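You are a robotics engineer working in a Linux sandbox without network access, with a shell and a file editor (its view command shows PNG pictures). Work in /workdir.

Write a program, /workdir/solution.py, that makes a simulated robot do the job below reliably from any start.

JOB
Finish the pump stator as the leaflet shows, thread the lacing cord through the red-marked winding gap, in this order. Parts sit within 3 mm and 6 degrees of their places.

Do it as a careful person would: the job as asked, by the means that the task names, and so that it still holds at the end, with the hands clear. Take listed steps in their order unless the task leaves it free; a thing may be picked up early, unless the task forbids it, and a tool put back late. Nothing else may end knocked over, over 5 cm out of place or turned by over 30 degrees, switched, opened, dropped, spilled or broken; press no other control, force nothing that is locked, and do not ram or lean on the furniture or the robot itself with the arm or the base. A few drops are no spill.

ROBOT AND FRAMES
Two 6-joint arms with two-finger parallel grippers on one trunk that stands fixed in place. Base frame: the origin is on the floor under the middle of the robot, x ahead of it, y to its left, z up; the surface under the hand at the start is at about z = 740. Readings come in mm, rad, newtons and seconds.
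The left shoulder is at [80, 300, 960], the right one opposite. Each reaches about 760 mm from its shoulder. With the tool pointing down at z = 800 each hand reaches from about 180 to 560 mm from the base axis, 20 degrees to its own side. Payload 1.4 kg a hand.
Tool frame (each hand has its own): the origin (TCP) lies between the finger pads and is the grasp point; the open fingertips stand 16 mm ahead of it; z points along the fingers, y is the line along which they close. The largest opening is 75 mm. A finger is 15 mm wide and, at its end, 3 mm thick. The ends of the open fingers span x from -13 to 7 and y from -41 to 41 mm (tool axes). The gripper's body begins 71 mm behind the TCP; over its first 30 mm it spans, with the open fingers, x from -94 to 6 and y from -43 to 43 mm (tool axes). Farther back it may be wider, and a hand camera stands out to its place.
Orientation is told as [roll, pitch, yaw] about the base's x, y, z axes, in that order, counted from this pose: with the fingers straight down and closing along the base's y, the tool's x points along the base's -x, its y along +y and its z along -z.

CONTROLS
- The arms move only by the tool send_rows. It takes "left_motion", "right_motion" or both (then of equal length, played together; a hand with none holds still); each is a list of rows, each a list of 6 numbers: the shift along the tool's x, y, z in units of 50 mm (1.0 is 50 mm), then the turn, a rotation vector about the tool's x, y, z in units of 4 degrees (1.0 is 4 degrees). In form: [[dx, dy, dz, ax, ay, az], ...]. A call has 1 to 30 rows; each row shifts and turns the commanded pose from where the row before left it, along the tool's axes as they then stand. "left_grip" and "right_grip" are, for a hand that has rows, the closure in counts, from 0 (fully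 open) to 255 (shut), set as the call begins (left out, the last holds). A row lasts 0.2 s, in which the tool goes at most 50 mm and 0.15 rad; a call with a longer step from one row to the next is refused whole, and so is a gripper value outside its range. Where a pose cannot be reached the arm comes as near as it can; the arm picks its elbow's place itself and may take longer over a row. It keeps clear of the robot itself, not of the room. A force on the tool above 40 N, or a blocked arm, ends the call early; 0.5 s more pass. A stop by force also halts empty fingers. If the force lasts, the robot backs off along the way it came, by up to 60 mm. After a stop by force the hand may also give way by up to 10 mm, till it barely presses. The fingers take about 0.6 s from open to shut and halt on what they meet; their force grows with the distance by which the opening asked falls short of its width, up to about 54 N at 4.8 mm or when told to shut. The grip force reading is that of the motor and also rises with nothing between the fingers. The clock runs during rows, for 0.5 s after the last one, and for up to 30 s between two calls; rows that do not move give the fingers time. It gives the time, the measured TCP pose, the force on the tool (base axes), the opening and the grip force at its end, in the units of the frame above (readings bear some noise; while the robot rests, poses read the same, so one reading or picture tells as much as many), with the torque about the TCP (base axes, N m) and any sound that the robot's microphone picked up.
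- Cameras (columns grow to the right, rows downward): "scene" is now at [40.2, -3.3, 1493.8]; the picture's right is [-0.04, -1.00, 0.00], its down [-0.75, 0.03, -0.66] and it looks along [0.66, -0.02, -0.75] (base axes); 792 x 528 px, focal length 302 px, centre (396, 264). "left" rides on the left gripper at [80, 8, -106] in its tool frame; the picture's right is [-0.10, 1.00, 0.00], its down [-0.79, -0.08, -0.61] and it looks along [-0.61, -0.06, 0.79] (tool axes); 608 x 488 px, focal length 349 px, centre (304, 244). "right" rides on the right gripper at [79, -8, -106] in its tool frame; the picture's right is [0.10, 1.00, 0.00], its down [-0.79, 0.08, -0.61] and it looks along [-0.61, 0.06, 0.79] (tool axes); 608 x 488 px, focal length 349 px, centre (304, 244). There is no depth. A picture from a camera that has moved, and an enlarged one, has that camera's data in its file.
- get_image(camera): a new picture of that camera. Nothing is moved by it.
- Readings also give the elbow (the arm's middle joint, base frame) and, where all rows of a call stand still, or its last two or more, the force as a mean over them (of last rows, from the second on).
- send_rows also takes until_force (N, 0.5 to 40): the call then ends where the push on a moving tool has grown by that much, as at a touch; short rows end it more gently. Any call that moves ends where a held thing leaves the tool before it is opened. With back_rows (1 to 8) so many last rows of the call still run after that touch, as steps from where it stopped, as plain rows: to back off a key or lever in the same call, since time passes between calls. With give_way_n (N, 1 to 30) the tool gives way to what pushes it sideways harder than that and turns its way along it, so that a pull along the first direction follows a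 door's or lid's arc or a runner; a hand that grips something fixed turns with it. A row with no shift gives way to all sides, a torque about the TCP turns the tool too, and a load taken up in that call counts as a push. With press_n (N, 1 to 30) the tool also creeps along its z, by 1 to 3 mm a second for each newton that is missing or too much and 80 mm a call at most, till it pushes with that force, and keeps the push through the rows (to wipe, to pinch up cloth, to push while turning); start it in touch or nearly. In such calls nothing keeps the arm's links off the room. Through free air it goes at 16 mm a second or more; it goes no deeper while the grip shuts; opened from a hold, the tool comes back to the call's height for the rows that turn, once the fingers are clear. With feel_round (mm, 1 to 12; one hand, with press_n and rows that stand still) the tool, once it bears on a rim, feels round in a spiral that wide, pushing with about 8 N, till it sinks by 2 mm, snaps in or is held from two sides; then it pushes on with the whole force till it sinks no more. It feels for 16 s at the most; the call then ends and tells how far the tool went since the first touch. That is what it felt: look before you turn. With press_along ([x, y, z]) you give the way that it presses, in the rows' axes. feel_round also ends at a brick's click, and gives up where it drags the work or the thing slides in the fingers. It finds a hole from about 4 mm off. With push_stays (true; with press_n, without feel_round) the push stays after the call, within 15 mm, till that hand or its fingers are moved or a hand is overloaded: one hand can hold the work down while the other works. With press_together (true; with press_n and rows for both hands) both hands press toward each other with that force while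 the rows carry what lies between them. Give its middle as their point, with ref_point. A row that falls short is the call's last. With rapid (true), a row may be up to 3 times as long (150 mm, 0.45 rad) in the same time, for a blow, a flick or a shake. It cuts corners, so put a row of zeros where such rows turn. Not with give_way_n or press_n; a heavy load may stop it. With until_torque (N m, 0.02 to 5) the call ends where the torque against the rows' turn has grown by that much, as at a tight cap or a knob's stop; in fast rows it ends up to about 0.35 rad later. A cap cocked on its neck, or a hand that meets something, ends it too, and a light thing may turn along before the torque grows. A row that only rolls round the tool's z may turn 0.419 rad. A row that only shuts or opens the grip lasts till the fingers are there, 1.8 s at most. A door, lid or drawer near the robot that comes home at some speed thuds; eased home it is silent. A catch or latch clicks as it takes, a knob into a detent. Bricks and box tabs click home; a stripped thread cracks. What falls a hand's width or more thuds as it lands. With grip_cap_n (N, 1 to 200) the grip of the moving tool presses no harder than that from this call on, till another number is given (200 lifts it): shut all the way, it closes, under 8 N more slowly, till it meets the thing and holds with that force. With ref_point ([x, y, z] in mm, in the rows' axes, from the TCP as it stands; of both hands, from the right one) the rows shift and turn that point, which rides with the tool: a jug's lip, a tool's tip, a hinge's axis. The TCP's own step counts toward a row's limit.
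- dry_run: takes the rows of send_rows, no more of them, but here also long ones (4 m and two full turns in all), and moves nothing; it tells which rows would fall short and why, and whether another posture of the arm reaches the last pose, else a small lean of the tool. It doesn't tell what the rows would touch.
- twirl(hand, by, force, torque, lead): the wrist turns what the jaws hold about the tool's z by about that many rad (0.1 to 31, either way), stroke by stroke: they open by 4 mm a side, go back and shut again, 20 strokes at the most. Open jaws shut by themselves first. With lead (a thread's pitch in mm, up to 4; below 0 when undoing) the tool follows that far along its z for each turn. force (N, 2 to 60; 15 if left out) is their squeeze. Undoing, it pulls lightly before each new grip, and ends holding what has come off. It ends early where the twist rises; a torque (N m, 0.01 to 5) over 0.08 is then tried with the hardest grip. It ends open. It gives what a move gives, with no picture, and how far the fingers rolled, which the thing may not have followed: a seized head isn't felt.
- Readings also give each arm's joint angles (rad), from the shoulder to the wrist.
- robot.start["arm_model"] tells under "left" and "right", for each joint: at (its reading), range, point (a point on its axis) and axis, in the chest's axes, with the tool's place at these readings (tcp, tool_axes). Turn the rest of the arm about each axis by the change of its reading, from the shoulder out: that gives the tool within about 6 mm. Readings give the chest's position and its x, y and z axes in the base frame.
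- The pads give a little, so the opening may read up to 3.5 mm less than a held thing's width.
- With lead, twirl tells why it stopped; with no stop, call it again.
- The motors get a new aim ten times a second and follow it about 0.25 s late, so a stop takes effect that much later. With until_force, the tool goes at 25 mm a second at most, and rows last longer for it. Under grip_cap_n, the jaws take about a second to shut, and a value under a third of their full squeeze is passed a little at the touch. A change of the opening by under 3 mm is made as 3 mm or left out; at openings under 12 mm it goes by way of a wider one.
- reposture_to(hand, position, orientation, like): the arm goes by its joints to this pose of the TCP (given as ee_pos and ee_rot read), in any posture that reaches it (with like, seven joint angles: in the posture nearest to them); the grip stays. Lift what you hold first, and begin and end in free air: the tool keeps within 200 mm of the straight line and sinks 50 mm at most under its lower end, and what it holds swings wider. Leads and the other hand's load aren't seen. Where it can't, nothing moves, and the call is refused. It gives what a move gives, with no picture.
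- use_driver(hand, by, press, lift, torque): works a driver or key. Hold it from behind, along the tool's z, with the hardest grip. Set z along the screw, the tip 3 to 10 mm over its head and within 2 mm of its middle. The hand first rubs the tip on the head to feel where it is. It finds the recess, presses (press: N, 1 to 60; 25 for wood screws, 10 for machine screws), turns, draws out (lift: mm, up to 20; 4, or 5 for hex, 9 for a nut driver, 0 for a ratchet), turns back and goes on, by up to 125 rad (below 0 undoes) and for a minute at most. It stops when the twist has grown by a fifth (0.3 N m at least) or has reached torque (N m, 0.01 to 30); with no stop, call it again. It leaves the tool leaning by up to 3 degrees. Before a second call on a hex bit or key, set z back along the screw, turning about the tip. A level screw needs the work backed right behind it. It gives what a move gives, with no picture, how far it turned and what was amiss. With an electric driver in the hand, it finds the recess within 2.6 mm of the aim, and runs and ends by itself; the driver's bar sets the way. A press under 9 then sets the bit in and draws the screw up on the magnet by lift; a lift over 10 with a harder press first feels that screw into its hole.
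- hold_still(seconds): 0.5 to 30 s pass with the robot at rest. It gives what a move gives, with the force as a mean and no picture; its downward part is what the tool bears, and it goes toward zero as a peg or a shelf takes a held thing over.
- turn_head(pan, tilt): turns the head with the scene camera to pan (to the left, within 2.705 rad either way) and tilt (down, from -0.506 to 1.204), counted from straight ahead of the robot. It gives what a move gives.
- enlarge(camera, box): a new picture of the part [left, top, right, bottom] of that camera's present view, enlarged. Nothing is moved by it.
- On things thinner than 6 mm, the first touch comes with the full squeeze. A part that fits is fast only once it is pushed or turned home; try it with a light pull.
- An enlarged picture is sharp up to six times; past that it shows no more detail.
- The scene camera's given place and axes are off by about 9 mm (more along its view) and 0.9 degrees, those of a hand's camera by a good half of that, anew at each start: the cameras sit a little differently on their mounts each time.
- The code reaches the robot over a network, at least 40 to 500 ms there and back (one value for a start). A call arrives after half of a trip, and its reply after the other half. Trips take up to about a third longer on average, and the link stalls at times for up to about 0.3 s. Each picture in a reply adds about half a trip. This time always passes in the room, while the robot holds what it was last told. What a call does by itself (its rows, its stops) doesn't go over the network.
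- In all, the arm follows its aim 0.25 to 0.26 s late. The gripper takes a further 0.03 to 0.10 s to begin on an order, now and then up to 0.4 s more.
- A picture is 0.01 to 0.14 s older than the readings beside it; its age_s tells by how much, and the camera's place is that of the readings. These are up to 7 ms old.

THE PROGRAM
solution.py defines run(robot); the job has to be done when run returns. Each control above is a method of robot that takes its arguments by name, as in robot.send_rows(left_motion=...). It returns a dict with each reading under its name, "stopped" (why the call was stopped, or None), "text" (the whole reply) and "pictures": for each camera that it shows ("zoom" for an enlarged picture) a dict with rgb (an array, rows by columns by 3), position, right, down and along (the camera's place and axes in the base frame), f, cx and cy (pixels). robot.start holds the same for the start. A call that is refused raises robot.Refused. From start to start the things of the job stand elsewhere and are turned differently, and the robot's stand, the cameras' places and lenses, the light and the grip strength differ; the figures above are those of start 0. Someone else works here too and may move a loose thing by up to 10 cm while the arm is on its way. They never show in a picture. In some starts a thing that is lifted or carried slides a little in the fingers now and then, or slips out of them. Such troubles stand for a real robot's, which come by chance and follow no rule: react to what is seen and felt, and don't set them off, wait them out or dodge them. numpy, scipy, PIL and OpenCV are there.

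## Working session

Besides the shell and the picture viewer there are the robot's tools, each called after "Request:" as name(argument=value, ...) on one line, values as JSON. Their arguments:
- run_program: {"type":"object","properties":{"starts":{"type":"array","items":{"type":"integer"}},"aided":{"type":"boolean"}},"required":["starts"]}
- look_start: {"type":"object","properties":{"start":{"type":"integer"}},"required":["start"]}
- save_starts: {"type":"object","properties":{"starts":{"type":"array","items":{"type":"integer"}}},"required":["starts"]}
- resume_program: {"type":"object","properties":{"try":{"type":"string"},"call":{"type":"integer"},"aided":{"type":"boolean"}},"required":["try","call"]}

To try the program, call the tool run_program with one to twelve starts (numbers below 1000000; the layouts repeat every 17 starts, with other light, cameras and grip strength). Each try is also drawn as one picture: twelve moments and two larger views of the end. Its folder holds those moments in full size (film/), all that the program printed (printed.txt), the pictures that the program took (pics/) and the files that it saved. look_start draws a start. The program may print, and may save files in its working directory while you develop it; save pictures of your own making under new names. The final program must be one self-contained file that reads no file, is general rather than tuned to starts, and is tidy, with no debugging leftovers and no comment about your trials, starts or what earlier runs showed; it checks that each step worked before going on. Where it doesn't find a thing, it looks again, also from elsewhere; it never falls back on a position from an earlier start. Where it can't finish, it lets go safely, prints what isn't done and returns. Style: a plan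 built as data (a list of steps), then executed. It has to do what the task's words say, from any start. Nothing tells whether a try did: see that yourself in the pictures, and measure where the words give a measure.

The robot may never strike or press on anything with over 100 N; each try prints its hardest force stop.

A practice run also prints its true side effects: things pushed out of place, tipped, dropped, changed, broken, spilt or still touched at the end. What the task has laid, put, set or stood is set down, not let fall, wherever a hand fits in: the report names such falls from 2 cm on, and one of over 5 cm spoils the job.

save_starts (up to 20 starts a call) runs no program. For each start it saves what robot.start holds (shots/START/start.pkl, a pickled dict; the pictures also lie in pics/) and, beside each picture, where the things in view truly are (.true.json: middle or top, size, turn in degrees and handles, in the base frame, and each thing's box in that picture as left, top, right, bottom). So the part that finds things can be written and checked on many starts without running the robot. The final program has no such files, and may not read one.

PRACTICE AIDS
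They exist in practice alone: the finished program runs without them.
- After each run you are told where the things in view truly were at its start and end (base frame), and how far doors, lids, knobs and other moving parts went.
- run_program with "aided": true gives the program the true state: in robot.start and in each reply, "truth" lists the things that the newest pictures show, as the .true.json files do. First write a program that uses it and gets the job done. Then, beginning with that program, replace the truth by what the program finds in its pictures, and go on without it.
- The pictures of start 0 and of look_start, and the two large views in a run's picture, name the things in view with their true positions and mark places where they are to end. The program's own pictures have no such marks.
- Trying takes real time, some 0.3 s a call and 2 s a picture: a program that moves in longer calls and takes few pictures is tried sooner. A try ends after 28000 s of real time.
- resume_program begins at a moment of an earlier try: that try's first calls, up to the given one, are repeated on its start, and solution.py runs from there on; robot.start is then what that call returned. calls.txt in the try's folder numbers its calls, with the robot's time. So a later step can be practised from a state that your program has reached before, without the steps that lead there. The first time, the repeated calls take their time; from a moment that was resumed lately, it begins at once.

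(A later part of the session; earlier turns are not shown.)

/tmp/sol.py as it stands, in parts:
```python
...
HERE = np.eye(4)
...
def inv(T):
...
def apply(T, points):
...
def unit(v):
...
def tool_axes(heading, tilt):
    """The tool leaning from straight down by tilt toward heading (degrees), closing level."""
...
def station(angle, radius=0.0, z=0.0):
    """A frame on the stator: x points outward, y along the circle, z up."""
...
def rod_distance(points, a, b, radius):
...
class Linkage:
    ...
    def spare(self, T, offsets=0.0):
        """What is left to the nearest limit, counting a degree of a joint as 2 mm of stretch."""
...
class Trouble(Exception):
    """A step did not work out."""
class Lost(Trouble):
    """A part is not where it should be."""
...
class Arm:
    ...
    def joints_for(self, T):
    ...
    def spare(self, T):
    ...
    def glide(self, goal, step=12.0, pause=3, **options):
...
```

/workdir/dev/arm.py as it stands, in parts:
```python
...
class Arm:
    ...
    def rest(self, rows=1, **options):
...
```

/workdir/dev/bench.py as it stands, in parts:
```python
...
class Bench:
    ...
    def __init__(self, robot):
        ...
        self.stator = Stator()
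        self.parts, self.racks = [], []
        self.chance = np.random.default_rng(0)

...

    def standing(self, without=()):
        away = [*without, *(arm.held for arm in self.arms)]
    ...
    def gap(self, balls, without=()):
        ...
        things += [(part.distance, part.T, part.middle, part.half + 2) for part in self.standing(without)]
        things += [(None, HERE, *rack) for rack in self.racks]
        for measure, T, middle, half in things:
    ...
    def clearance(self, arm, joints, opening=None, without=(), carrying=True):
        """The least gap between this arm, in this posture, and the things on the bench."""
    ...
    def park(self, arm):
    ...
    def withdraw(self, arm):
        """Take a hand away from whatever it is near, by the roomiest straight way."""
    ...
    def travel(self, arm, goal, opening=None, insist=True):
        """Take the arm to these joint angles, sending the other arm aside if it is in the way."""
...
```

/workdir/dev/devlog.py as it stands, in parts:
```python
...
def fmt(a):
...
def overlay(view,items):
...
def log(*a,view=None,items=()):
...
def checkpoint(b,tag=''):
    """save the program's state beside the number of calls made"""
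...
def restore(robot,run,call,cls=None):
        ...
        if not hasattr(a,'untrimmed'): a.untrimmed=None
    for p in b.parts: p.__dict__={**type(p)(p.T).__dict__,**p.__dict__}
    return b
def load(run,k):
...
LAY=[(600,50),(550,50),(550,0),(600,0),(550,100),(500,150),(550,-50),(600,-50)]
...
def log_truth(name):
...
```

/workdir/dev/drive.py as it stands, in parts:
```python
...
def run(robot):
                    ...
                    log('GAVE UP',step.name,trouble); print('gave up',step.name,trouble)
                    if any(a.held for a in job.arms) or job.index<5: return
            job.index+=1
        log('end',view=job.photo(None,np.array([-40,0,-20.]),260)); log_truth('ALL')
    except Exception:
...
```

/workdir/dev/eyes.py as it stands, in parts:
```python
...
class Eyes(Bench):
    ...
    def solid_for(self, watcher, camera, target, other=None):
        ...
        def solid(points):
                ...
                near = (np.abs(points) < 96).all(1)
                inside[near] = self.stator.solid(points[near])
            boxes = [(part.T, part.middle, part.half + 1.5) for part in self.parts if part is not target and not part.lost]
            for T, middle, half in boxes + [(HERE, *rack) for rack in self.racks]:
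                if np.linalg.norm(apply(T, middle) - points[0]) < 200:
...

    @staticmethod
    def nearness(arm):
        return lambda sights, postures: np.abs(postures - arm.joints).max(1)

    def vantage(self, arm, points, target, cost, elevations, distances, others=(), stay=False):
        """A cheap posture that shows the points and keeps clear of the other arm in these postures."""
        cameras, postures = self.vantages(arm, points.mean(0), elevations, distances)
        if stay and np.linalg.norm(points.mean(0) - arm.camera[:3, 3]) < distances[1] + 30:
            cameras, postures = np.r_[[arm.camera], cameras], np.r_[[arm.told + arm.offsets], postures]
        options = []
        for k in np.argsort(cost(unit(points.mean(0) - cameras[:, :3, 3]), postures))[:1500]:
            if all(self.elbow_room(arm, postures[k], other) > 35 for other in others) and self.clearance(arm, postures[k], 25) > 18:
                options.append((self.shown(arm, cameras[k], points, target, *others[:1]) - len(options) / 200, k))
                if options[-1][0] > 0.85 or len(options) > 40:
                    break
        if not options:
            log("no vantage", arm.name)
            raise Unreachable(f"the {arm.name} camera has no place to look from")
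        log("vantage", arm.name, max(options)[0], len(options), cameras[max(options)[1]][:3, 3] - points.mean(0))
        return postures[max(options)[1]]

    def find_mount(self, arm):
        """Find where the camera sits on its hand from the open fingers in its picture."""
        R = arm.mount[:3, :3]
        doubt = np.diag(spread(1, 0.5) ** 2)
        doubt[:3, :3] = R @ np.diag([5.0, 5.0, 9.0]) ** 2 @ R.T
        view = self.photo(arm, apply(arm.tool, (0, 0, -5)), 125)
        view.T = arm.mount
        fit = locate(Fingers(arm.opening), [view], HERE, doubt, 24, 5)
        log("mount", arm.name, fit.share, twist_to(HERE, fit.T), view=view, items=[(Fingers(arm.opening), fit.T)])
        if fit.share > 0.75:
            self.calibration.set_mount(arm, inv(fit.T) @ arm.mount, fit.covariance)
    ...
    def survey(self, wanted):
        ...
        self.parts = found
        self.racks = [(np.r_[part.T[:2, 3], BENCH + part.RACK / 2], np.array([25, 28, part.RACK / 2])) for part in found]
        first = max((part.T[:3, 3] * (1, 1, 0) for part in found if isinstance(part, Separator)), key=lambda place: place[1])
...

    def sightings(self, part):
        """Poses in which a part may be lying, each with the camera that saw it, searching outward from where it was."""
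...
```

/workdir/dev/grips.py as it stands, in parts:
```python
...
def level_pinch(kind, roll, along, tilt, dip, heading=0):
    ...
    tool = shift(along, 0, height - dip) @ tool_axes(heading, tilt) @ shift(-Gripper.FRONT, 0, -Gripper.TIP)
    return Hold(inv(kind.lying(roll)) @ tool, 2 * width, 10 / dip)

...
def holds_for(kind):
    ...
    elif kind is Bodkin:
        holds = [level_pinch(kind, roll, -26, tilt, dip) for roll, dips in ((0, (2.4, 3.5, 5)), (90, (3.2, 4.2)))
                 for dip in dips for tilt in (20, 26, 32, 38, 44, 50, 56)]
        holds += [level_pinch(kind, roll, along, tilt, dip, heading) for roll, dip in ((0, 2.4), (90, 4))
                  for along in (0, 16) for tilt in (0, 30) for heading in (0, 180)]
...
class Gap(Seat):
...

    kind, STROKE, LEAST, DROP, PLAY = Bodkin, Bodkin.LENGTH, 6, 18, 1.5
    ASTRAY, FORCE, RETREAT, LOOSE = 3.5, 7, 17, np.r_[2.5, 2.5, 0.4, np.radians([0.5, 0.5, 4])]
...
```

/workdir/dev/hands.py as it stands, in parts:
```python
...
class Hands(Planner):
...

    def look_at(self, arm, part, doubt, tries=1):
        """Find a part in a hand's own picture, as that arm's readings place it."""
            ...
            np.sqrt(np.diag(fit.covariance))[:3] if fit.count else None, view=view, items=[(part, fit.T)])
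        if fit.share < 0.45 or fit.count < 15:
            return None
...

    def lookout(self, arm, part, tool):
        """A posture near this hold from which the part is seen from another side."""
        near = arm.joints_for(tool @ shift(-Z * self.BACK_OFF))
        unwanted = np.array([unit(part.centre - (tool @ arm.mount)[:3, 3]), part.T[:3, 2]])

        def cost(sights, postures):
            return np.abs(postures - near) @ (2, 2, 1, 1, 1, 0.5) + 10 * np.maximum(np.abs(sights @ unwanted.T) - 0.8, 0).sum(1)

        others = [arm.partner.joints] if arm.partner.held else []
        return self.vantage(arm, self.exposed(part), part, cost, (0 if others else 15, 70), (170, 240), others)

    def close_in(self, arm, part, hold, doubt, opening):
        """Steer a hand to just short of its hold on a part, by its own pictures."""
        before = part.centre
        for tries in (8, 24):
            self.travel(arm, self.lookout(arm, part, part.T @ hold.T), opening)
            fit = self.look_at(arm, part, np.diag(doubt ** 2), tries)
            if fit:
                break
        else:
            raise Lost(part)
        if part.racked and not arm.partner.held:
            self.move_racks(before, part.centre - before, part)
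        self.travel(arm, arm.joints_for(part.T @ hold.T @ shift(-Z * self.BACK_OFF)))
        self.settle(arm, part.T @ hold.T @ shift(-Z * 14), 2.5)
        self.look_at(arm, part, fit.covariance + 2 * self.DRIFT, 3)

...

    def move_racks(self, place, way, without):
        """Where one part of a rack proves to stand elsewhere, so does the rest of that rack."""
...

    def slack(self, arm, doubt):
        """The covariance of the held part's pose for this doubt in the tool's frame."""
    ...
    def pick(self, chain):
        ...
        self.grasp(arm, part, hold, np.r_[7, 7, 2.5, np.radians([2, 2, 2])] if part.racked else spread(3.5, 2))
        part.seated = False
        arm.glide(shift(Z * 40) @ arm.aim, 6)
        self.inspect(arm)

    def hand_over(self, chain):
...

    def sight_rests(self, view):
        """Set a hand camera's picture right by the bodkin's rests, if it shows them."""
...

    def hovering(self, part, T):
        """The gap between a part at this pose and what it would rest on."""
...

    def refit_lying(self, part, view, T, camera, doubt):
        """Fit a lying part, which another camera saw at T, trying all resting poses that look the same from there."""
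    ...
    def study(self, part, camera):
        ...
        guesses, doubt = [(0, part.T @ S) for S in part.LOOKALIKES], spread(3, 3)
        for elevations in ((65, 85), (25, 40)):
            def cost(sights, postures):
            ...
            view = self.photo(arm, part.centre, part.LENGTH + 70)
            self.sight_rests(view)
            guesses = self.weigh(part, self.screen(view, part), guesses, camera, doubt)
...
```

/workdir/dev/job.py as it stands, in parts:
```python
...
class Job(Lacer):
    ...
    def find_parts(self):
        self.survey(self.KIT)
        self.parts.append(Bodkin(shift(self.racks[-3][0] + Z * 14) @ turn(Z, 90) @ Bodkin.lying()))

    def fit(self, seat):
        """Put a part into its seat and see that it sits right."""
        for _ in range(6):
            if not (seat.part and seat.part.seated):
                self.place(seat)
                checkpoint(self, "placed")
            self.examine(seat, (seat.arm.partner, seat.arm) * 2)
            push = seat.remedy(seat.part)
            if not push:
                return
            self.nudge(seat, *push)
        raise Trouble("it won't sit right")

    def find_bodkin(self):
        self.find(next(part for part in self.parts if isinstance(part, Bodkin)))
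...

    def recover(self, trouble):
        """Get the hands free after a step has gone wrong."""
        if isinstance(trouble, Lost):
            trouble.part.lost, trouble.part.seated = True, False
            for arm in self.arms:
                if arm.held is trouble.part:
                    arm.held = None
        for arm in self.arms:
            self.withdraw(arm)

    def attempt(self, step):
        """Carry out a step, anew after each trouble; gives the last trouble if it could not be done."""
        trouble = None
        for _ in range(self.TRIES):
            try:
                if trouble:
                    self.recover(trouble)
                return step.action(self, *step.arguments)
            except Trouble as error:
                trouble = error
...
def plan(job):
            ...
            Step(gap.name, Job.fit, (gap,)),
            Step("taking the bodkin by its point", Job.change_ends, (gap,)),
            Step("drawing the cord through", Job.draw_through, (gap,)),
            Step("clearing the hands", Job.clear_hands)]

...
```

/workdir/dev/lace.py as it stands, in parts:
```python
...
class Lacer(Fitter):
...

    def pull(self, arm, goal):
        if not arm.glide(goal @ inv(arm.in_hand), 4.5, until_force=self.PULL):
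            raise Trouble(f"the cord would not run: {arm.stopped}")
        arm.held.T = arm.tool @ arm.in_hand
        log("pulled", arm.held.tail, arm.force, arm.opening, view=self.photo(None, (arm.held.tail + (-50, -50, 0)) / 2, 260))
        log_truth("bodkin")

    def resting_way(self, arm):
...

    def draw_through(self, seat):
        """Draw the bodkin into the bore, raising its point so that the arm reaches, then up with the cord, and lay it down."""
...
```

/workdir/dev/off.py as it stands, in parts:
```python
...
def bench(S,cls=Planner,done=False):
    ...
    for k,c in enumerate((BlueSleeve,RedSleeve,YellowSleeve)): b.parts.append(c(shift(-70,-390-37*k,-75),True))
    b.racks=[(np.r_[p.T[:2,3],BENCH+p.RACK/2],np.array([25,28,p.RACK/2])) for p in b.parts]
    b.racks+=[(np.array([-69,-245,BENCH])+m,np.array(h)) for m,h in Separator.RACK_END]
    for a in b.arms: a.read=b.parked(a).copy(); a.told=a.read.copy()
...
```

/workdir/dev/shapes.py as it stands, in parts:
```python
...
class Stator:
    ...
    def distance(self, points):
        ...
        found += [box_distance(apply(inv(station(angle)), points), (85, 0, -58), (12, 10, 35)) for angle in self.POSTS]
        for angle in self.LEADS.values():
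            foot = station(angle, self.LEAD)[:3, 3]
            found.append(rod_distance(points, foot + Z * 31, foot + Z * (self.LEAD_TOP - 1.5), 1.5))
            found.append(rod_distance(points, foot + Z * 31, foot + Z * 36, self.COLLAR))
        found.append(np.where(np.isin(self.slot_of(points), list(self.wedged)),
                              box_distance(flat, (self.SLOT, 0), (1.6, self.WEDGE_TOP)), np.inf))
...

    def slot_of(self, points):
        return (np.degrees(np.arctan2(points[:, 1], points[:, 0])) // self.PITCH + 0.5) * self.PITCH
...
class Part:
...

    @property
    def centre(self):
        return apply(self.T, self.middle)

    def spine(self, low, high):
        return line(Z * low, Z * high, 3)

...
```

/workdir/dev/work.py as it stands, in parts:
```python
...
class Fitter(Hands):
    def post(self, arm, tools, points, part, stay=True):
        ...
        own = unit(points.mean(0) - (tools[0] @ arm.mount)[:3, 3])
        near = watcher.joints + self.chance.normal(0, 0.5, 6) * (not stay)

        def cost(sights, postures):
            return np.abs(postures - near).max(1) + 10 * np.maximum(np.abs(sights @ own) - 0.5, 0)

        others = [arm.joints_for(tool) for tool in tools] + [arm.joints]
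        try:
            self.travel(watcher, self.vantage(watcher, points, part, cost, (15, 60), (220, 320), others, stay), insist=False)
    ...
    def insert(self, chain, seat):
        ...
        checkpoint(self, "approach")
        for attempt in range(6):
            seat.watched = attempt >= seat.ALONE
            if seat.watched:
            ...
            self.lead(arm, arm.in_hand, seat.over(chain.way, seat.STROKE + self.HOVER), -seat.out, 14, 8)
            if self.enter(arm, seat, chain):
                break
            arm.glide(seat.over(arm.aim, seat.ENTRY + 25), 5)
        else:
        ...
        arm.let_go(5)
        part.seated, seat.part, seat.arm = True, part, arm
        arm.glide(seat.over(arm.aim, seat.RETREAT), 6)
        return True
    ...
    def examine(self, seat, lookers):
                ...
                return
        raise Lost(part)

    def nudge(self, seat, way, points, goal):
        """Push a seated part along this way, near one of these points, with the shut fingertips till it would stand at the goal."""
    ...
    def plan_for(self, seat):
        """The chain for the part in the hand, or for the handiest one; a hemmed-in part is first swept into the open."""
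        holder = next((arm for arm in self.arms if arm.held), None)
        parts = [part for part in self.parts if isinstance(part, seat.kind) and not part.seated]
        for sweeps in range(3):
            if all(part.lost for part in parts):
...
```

```bash
cd /workdir/dev; cat > /tmp/rv.py <<'E'
import devlog,time,traceback,builtins,re,glob
devlog.STATE['offline']=True
from job import *
from sheet import sheet
ims=[];names=[]
boxes=[(np.array(m)-Separator.RACK_END[2][0],np.array(h)) for m,h in Separator.RACK_END]
for run,k in (('024_start41',820),('024_start41',822),('024_start41',833),('024_start42',590),('024_start50',774)):
    v=devlog.load(run,k); T=v.items[0][1]
    o=Separator.RACK_END[2][0]
    b=devlog.restore(None,run,{'024_start41':1427,'024_start42':883,'024_start50':1297}[run] if 0 else max(c for c in [int(p.split('/')[-1][:-4]) for p in glob.glob(f'/workdir/runs/{run}/cp/*.pkl')] if c<={820:1427,822:1427,833:1448,590:888,774:1297}[k]),Job)
    origin=shift(b.racks[-2][0]); rests=Rests([(m-origin[:3,3],h) for m,h in b.racks[-3:]])
    for d,tries,sc in ((np.r_[4,4,3,np.radians([.5,.5,1])],8,1),(np.r_[8,8,3,np.radians([.5,.5,1])],16,1),(np.r_[8,8,3,np.radians([.5,.5,1])],16,0)):
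        v.screens=[lambda points: np.any([(np.abs(points - middle) < half - 0.3).all(1) for middle, half in b.racks], 0)] if sc else []
        fit=locate(rests,[v],origin,d,tries,5); print(run,k,round(fit.share,2),fit.count,round(fit.merit,2),devlog.fmt(twist_to(origin,fit.T)))
    ims+=[devlog.overlay(v,[(rests,fit.T)])]; names+=[f'{run[-2:]} {k}']
v=devlog.load('024_start42',356); ims.append(devlog.overlay(v,[(Wedge(HERE),Slot(-56.25).T)])); names.append('wedge')
sheet(ims,'/tmp/s.png',3,names,0.7)
E
./py /tmp/rv.py
```

```text
024_start41 820 0.61 106 0.59 [-5.94  6.71  1.55 -0.04 -0.02  0.26]
024_start41 820 0.61 106 0.59 [-5.94  6.72  1.54 -0.05 -0.02  0.25]
024_start41 820 0.62 112 0.6 [-5.94  6.72  1.54 -0.05 -0.02  0.26]
024_start41 822 0.48 64 0.44 [ 0.17 -2.5  -3.54 -0.15 -0.    0.52]
024_start41 822 0.31 78 0.31 [-25.02   2.38  -5.15  -0.18   0.04   0.53]
024_start41 822 0.39 96 0.36 [ 0.44 -2.7  -3.72 -0.21  0.    0.42]
024_start41 833 0.46 85 0.45 [-3.86  4.57 -2.15 -0.08 -0.01  0.43]
024_start41 833 0.54 129 0.48 [-7.57  9.31  1.89 -0.3   0.29  0.26]
024_start41 833 0.54 135 0.48 [-7.54  9.25  1.84 -0.33  0.36  0.24]
024_start42 590 0.65 142 0.59 [-2.41 -0.31  3.66 -0.09  0.11  0.41]
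024_start42 590 0.64 141 0.59 [-2.48 -0.32  3.71 -0.1   0.12  0.39]
024_start42 590 0.62 154 0.58 [-2.74 -0.34  3.92 -0.19  0.13  0.27]
024_start50 774 0.75 85 0.63 [ 3.07  2.15 -1.43 -0.08 -0.03  0.11]
024_start50 774 0.75 85 0.63 [ 3.19  2.14 -1.51 -0.08 -0.03  0.1 ]
024_start50 774 0.66 163 0.55 [ 2.29  2.05 -1.2  -0.02 -0.47  0.24]
```

View /tmp/s.png

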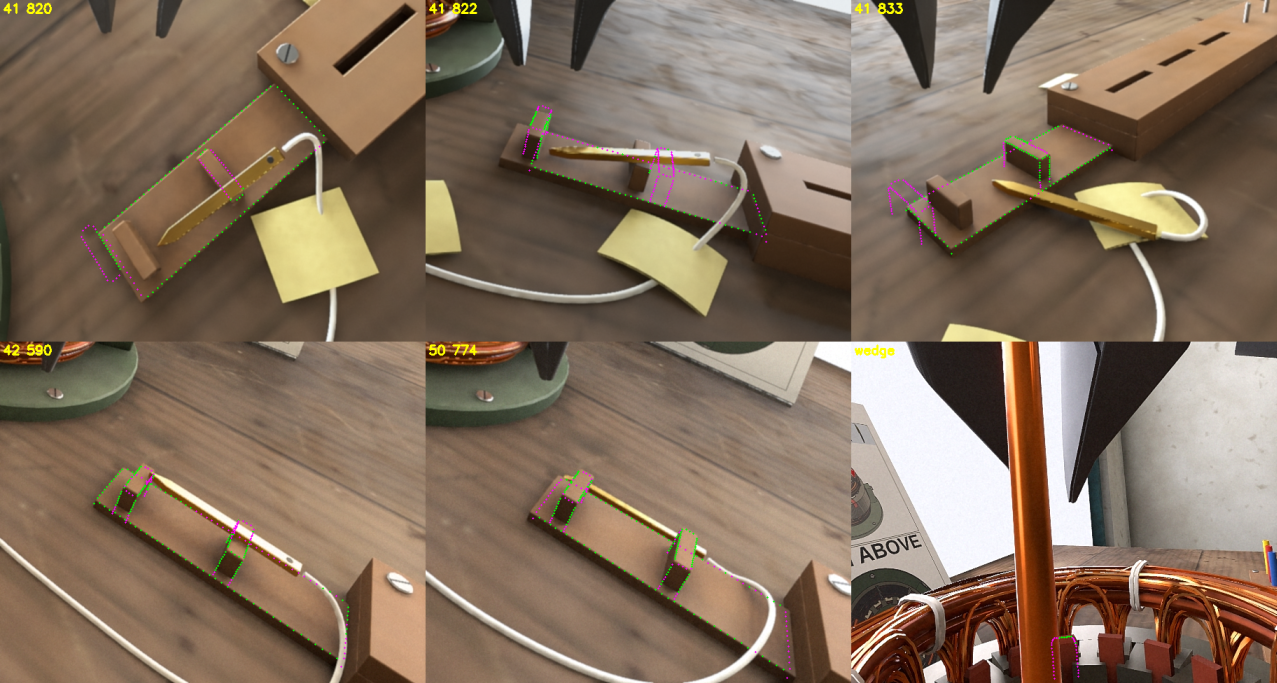

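```bash
cd /workdir/dev; cat > /tmp/e.py <<'E'
from ed import *
# racks by family
sub('bench.py','self.parts, self.racks = [], []','self.parts, self.racks = [], {}')
sub('bench.py','''    def standing(self, without=()):''','''    @property
    def boxes(self):
        """The middles and half sizes of the boxes that make up the racks."""
        return [box for rack in self.racks.values() for box in rack]

    def standing(self, without=()):''')
sub('bench.py','[(None, HERE, *rack) for rack in self.racks]','[(None, HERE, *box) for box in self.boxes]')
sub('eyes.py','[(HERE, *rack) for rack in self.racks]','[(HERE, *box) for box in self.boxes]')
sub('eyes.py','''                inside[near] = self.stator.solid(points[near])
''','''                inside[near] = self.stator.solid(points[near]) | (self.stator.lead_distance(points[near]) < 0.7)
''')
cut('eyes.py','        self.racks = [(np.r_[part.T[:2, 3]','    def sightings(','''        self.racks = {family: [(np.r_[part.T[:2, 3], BENCH + part.RACK / 2], np.array([25, 28, part.RACK / 2]))
                               for part in found if isinstance(part, family)] for family in (Wedge, Separator, Sleeve)}
        first = max((middle * (1, 1, 0) for middle, _ in self.racks[Separator]), key=lambda place: place[1])
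        self.racks[Separator] += [(first + middle + Z * BENCH, np.array(half)) for middle, half in Separator.RACK_END]

''')
cut('shapes.py','        for angle in self.LEADS.values():\n            foot','        found.append(np.where(','''        found.append(self.lead_distance(points))
''')
sub('shapes.py','''    def slot_of(self, points):''','''    def lead_distance(self, points):
        feet = [station(angle, self.LEAD)[:3, 3] for angle in self.LEADS.values()]
        return np.min([rod_distance(points, foot + Z * 31, foot + Z * top, radius)
                       for foot in feet for top, radius in ((self.LEAD_TOP - 1.5, 1.5), (36, self.COLLAR))], 0)

    def slot_of(self, points):''')
cut('hands.py','    def move_racks(self, place, way, without):','    def slack(','''    def move_rack(self, family, way, without):
        """Where one part of a rack proves to stand elsewhere, so does the rest of that rack."""
        way = way * (1, 1, 0)
        self.racks[family] = [(middle + way, half) for middle, half in self.racks[family]]
        for part in self.standing([without]):
            if isinstance(part, family) and part.racked and not part.seated:
                part.T = shift(way) @ part.T

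''')
sub('hands.py','''            self.move_racks(before, part.centre - before, part)
''','''            self.move_rack(next(family for family in self.racks if isinstance(part, family)), part.centre - before, part)
''')
cut('hands.py','    def sight_rests(self, view):','    def hovering(','''    def sight_rests(self, view, trusted):
        """Make a hand camera's picture agree with the bodkin's rests, if it shows them; a trusted one tells where they are."""
        boxes = self.racks[Separator][-3:]
        origin, stray = shift(boxes[1][0]), 7 if trusted else 4
        rests = Rests([(middle - origin[:3, 3], half) for middle, half in boxes])
        view.screens = [lambda points: np.any([(np.abs(points - middle) < half - 0.3).all(1) for middle, half in self.boxes], 0)]
        fit = locate(rests, [view], origin, np.r_[stray, stray, 3, np.radians([0.5, 0.5, 1])], 12, 5)
        log("rests", fit.share, fit.count, twist_to(origin, fit.T), view=view, items=[(rests, fit.T)])
        if fit.share > 0.55 and fit.count > 60:
            way = twist_to(origin, fit.T)[:3] * (trusted, trusted, 0)
            self.move_rack(Separator, way, None)
            view.T = shift(way) @ origin @ inv(fit.T) @ view.T

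''')
sub('hands.py','''        for elevations in ((65, 85), (25, 40)):''','''        for elevations, trusted in (((65, 85), True), ((25, 40), False)):''')
sub('hands.py','self.sight_rests(view)','self.sight_rests(view, trusted)')
sub('job.py','self.racks[-3][0]','self.racks[Separator][-3][0]')
sub('off.py',"""    b.racks=[(np.r_[p.T[:2,3],BENCH+p.RACK/2],np.array([25,28,p.RACK/2])) for p in b.parts]
    b.racks+=""","""    b.racks={f:[(np.r_[p.T[:2,3],BENCH+p.RACK/2],np.array([25,28,p.RACK/2])) for p in b.parts if isinstance(p,f)] for f in (Wedge,Separator,Sleeve)}
    b.racks[Separator]+=""")
sub('devlog.py','''    for p in b.parts: p.__dict__''','''    if isinstance(b.racks,list):
        import shapes; r=b.racks; b.racks={shapes.Sleeve:r[:3],shapes.Separator:r[3:6]+r[12:],shapes.Wedge:r[6:12]}
    for p in b.parts: p.__dict__''')
# bodkin holds and looks
sub('grips.py','''        holds = [level_pinch(kind, roll, -26, tilt, dip) for roll, dips in ((0, (2.4, 3.5, 5)), (90, (3.2, 4.2)))
                 for dip in dips for tilt in (20, 26, 32, 38, 44, 50, 56)]
''','''        holds = [level_pinch(kind, roll, along, tilt, dip) for roll, dips in ((0, (2.4, 3.5, 5)), (90, (3.2, 4.2)))
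                 for dip in dips for tilt in (20, 26, 32, 38, 44, 50, 56) for along in (-22, -26)]
''')
sub('grips.py','2 * width, 10 / dip)','2 * width, 10 / dip + 15 / (kind.LENGTH / 2 - abs(along)))')
sub('grips.py','Bodkin.LENGTH, 6, 18, 1.5','Bodkin.LENGTH, 6, 21, 1.5')
sub('hands.py','''        def cost(sights, postures):
            return np.abs(postures - near) @ (2, 2, 1, 1, 1, 0.5) + 10 * np.maximum(np.abs(sights @ unwanted.T) - 0.8, 0).sum(1)

        others = [arm.partner.joints] if arm.partner.held else []
''','''        others = [arm.partner.joints] if arm.partner.held else []
        alike = 0.8 if part.racked or others else 0.4

        def cost(sights, postures):
            return np.abs(postures - near) @ (2, 2, 1, 1, 1, 0.5) + 10 * np.maximum(np.abs(sights @ unwanted.T) - alike, 0).sum(1)

''')
sub('hands.py','''        unwanted = np.array([unit(part.centre - (tool @ arm.mount)[:3, 3]), part.T[:3, 2]])

''','''        unwanted = np.array([unit(part.centre - (tool @ arm.mount)[:3, 3]), part.T[:3, 2]])
''')
sub('hands.py','def look_at(self, arm, part, doubt, tries=1):','def look_at(self, arm, part, doubt, tries, least):')
sub('hands.py','if fit.share < 0.45 or fit.count < 15:','if fit.share < least or fit.count < 15:')
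cut('hands.py','        before = part.centre\n','        if part.racked and not arm.partner.held:','''        before = part.centre
        for tries in (8, 24, 24):
            try:
                self.travel(arm, self.lookout(arm, part, part.T @ hold.T, tries > 8), opening)
            except Unreachable:
                self.travel(arm, arm.joints_for(part.T @ hold.T @ shift(-Z * self.BACK_OFF)), opening)
            fit = self.look_at(arm, part, np.diag(doubt ** 2) * tries / 8, tries, 0.45)
            if fit:
                break
        else:
            raise Trouble(f"the {part.NAME} is not to be seen in the other hand") if arm.partner.held else Lost(part)
''')
sub('hands.py','self.look_at(arm, part, fit.covariance + 2 * self.DRIFT, 3)','self.look_at(arm, part, fit.covariance + 3 * self.DRIFT, 3, 0.35)')
sub('hands.py','''    def lookout(self, arm, part, tool):
        """A posture near this hold from which the part is seen from another side."""
        near = arm.joints_for(tool @ shift(-Z * self.BACK_OFF))
''','''    def lookout(self, arm, part, tool, again):
        """A posture near this hold from which the part is seen from another side."""
        near = arm.joints_for(tool @ shift(-Z * self.BACK_OFF)) + self.chance.normal(0, 0.4 * again, 6)
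''')
sub('work.py','self.chance.normal(0, 0.5, 6) * (not stay)','self.chance.normal(0, 0.5 * (not stay), 6)')
# set down
sub('hands.py','''    def refit_lying(''','''    def set_down(self, arm):
        """Lay the held part on a free spot of the bench; one that bears on something is let go where it is."""
        part = arm.held
        if self.hovering(part, arm.tool @ arm.in_hand) > 1:
            tools = [shift(x, y, 0) @ tool_axes(heading, 35)
                     for x, y, heading in itertools.product((-140, -180, -220), (0, 60, -60, 120, -120), (0, 40, -40))]
            tools = [shift(Z * (BENCH + 15 - min(apply(T @ arm.in_hand, part.spots)[:, 2].min(), -20))) @ T for T in tools]
            tool = max(tools, key=lambda T: min(arm.spare(T), self.clearance(arm, arm.joints_for(T))))
            self.travel(arm, arm.joints_for(tool))
            self.lead(arm, HERE, shift(-Z * 25) @ tool, -Z, 4)
        self.back_off(arm, 25)

    def refit_lying(''')
# seat bookkeeping
sub('work.py','''            if self.enter(arm, seat, chain):
                break
''','''            seat.part, seat.arm, part.seated = part, arm, True
            if self.enter(arm, seat, chain):
                break
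            part.seated = False
''')
sub('work.py','''        part.seated, seat.part, seat.arm = True, part, arm
''','')
sub('work.py','''                return
        raise Lost(part)
''','''                return
        part.seated = False
        raise Lost(part)
''')
sub('work.py','''        holder = next((arm for arm in self.arms if arm.held), None)
        parts = [part for part in self.parts if isinstance(part, seat.kind) and not part.seated]
''','''        holder = self.holder
        parts = [part for part in self.parts if isinstance(part, seat.kind) and (not part.seated or holder and holder.held is part)]
''')
sub('bench.py','''    def standing(self, without=()):''','''    @property
    def holder(self):
        return next((arm for arm in self.arms if arm.held), None)

    def standing(self, without=()):''')
open('work.py','a').write('''
    def fit(self, seat):
        """Put a part into its seat and see that it sits right."""
        for _ in range(6):
            if self.holder or not (seat.part and seat.part.seated):
                self.place(seat)
                checkpoint(self, "placed")
            self.examine(seat, (seat.arm.partner, seat.arm) * 2)
            push = seat.remedy(seat.part)
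            if not push:
                return
            self.nudge(seat, *push)
        raise Trouble("it won't sit right")
''')
cut('job.py','    def fit(self, seat):','    def find_bodkin','')
cut('job.py','    def recover(self, trouble):','    def attempt(','''    def recover(self, trouble):
        """Get the hands free after a step has gone wrong; a part that slipped out at its seat may have gone in."""
        if isinstance(trouble, Lost):
            trouble.part.lost = not trouble.part.seated
            for arm in self.arms:
                if arm.held is trouble.part:
                    arm.held = None
        for arm in self.arms:
            if not (arm.held and isinstance(arm.held, Bodkin) and arm.held.seated):
                self.withdraw(arm)

    def give_up(self, trouble):
        for action in (functools.partial(self.recover, trouble), lambda: self.holder and self.set_down(self.holder), self.clear_hands):
            with contextlib.suppress(Trouble, self.robot.Refused):
                action()

''')
sub('job.py','except Trouble as error:','except (Trouble, ValueError, self.robot.Refused) as error:')
sub('job.py','''        if trouble:
            print(''','''        if trouble:
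            job.give_up(trouble)
            print(''')
sub('job.py','''            Step("taking the bodkin by its point", Job.change_ends, (gap,)),
            Step("drawing the cord through", Job.draw_through, (gap,)),
''','''            Step("drawing the bodkin out of the gap", Job.draw_out, (gap,)),
            Step("drawing the cord through", Job.draw_through, (gap,)),
            Step("laying the bodkin down", Job.lay_down, (gap,)),
''')
cut('lace.py','    def pull(self, arm, goal):','        log("pulled"','''    def pull(self, arm, goal):
        if not arm.held:
            raise Trouble("the bodkin has slipped from the fingers")
        if not arm.glide(goal @ inv(arm.in_hand), 4.5, until_force=self.PULL):
            raise Trouble(f"the cord would not run: {arm.stopped}")
        arm.held.T = arm.tool @ arm.in_hand
''')
cut('lace.py','    def draw_through(self, seat):',None,'''    @staticmethod
    def drawing_way(seat):
        """The bodkin's poses in the bore, over it and far above it, with its point raised so that the arm reaches."""
        ways = [np.array([bodkin_pose(seat.out * radius + Z * height, 0, pitch) for radius, height in ((34, 5), (38, 50), (70, 200))])
                for pitch in (20, 10, 30, 0)]
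        return max(ways, key=lambda way: min(seat.arm.spare(way @ inv(seat.arm.in_hand)).min(), 30))

    def draw_out(self, seat):
        """Take the bodkin by its point and draw it into the bore."""
        if not seat.part.seated:
            self.fit(seat)
        if not seat.arm.held:
            self.change_ends(seat)
        self.park(seat.arm.partner)
        self.pull(seat.arm, self.drawing_way(seat)[0])
        seat.part.seated = False

    def draw_through(self, seat):
        for goal in self.drawing_way(seat)[1:]:
            self.pull(seat.arm, goal)
        checkpoint(self, "drawn")

    def lay_down(self, seat):
        arm = seat.arm
        if arm.held:
            for goal in self.resting_way(arm):
                self.pull(arm, goal)
            self.lead(arm, arm.in_hand, shift(-Z * 26) @ goal, -Z, 3)
            seat.part.T = shift(-Z * 18) @ goal
            self.back_off(arm, 20)
''')
sub('lace.py','''        for attempt in range(6):
            self.push_on(seat)''','''        tools = [seat.arm.tool, wide, shift(Z * 55 + seat.out * 40) @ wide]
        self.post(seat.arm, tools, apply(seat.T, seat.part.spine(*seat.part.SHOWN)), seat.part)
        for attempt in range(6):
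            self.push_on(seat)''')
sub('drive.py','''                    if any(a.held for a in job.arms) or job.index<5: return
''','''                    job.give_up(trouble)
                    if job.index<5 or job.index>16 or conf.get('halt'): break
''')
sub('drive.py','''        log('end',''','''        if 'after' in conf: exec(conf['after'])
        log('end',''')
E
./py /tmp/e.py; ./py build.py /tmp/sol.py | grep -v "^unused"; cat > /tmp/bk.py <<'E'
import devlog,time,traceback,builtins,re,glob
devlog.STATE['offline']=True
from job import *
from off import bench,LAY,SOF,show
for run,cp in (('024_start41',1429),('024_start42',890),('024_start45',870),('024_start50',1297)):
    b=devlog.restore(None,run,cp,Job); part=b.parts[-1]
    print(run,part.centre.round(),part.T[2,:3].round(2))
    c=b.chain(Gap(),[part])
    if c: print([twist_to(HERE,part.lying()@h.T@shift(7,0,16)).round(2) for a,h in c.links])
E
./py /tmp/bk.py; nproc; free -g | head -2
```

```text
never used: []
self.? : []
long lines: [515, 2308] lines 2389
024_start41 [ -71. -170.  -81.] [-0.95  0.04  0.3 ]
    5 c1429 t0 chain 7.34 [('right', 126)] 12.00 
[array([-22.  ,  -0.  ,   3.5 ,  -1.47,   0.  ,  -2.77])]
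024_start42 [ -68. -162.  -79.] [ 1.    0.   -0.01]
   10 c890 t0 chain 10.23 [('right', 36)] 18.00 
[array([-22.  ,   0.  ,  -3.5 ,   0.  ,   2.37,   0.  ])]
024_start45 [ -71. -151.  -79.] [ 1.   -0.01 -0.01]
   15 c870 t0 chain 11.98 [('right', 37)] 12.00 
[array([-26.  ,   0.  ,  -3.5 ,   0.  ,   2.37,   0.  ])]
024_start50 [ -52. -155.  -93.] [-1.  0.  0.]
2
               total        used        free      shared  buff/cache   available
Mem:               3           0           3           0           0           3
```

```bash
cd /workdir/dev; grep "===== 21\|===== 17\|===== 11" /workdir/runs/024_start42/log.txt | cut -c1-120; cat > xp1.py <<'E'
def xp(job,robot):
    seat=Slot(-11.25); c=job.plan_for(seat); (arm,hold),part=c.links[0],c.part; part.T=c.start
    job.grasp(arm,part,hold,np.r_[7,7,2.5,np.radians([2,2,2])])
    arm.glide(shift(Z*6)@arm.aim,3)
    arm.rest(6,opening=0,grip_cap_n=2); log('capped',arm.opening)
    try:
        for _ in range(3): log('pull',arm.glide(shift(-X*20)@arm.aim,3),arm.stopped,arm.opening,arm.force)
    except Lost: log('LOST',arm.stopped,arm.opening)
    arm.held=None; arm.rest(4,opening=20,grip_cap_n=200); arm.glide(shift(Z*40-X*20)@arm.aim)
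    part.seated=True
    for seat in (Slot(11.25),Lead(RedSleeve)):
        log('===== 99 drop',seat.name)
        c=job.plan_for(seat); job.pick(c); job.set_down(job.holder); part=c.part; part.T=c.links[0][0].tool@c.links[0][0].in_hand
        part.lost=True
        for p in job.parts:
            if type(p) is type(part) and p is not part: p.seated=True
        job.photo(None,part.centre,900); log_truth(part.NAME); checkpoint(job,'dropped')
        log('result',job.attempt(Step('x',Job.fit,(seat,))))
        if job.holder: job.give_up(None)
xp(job,robot)
E
cat > drive.json <<'E'
{"all":{"limit":5400},"53":{"stop":5,"after":"exec(open('/workdir/dev/xp1.py').read())"}}
E
cat /workdir/solution.py
```

```text
 1342 c497 t843 ===== 11 phase separator at 22.5 degrees cpu 177 MB 136 
 2364 c883 t1569 ===== 17 finding the bodkin cpu 320 MB 136 
 2927 c1019 t1837 ===== 21 clearing the hands cpu 374 MB 147 
import sys
sys.path.insert(0,'/workdir/dev')
from drive import run
```

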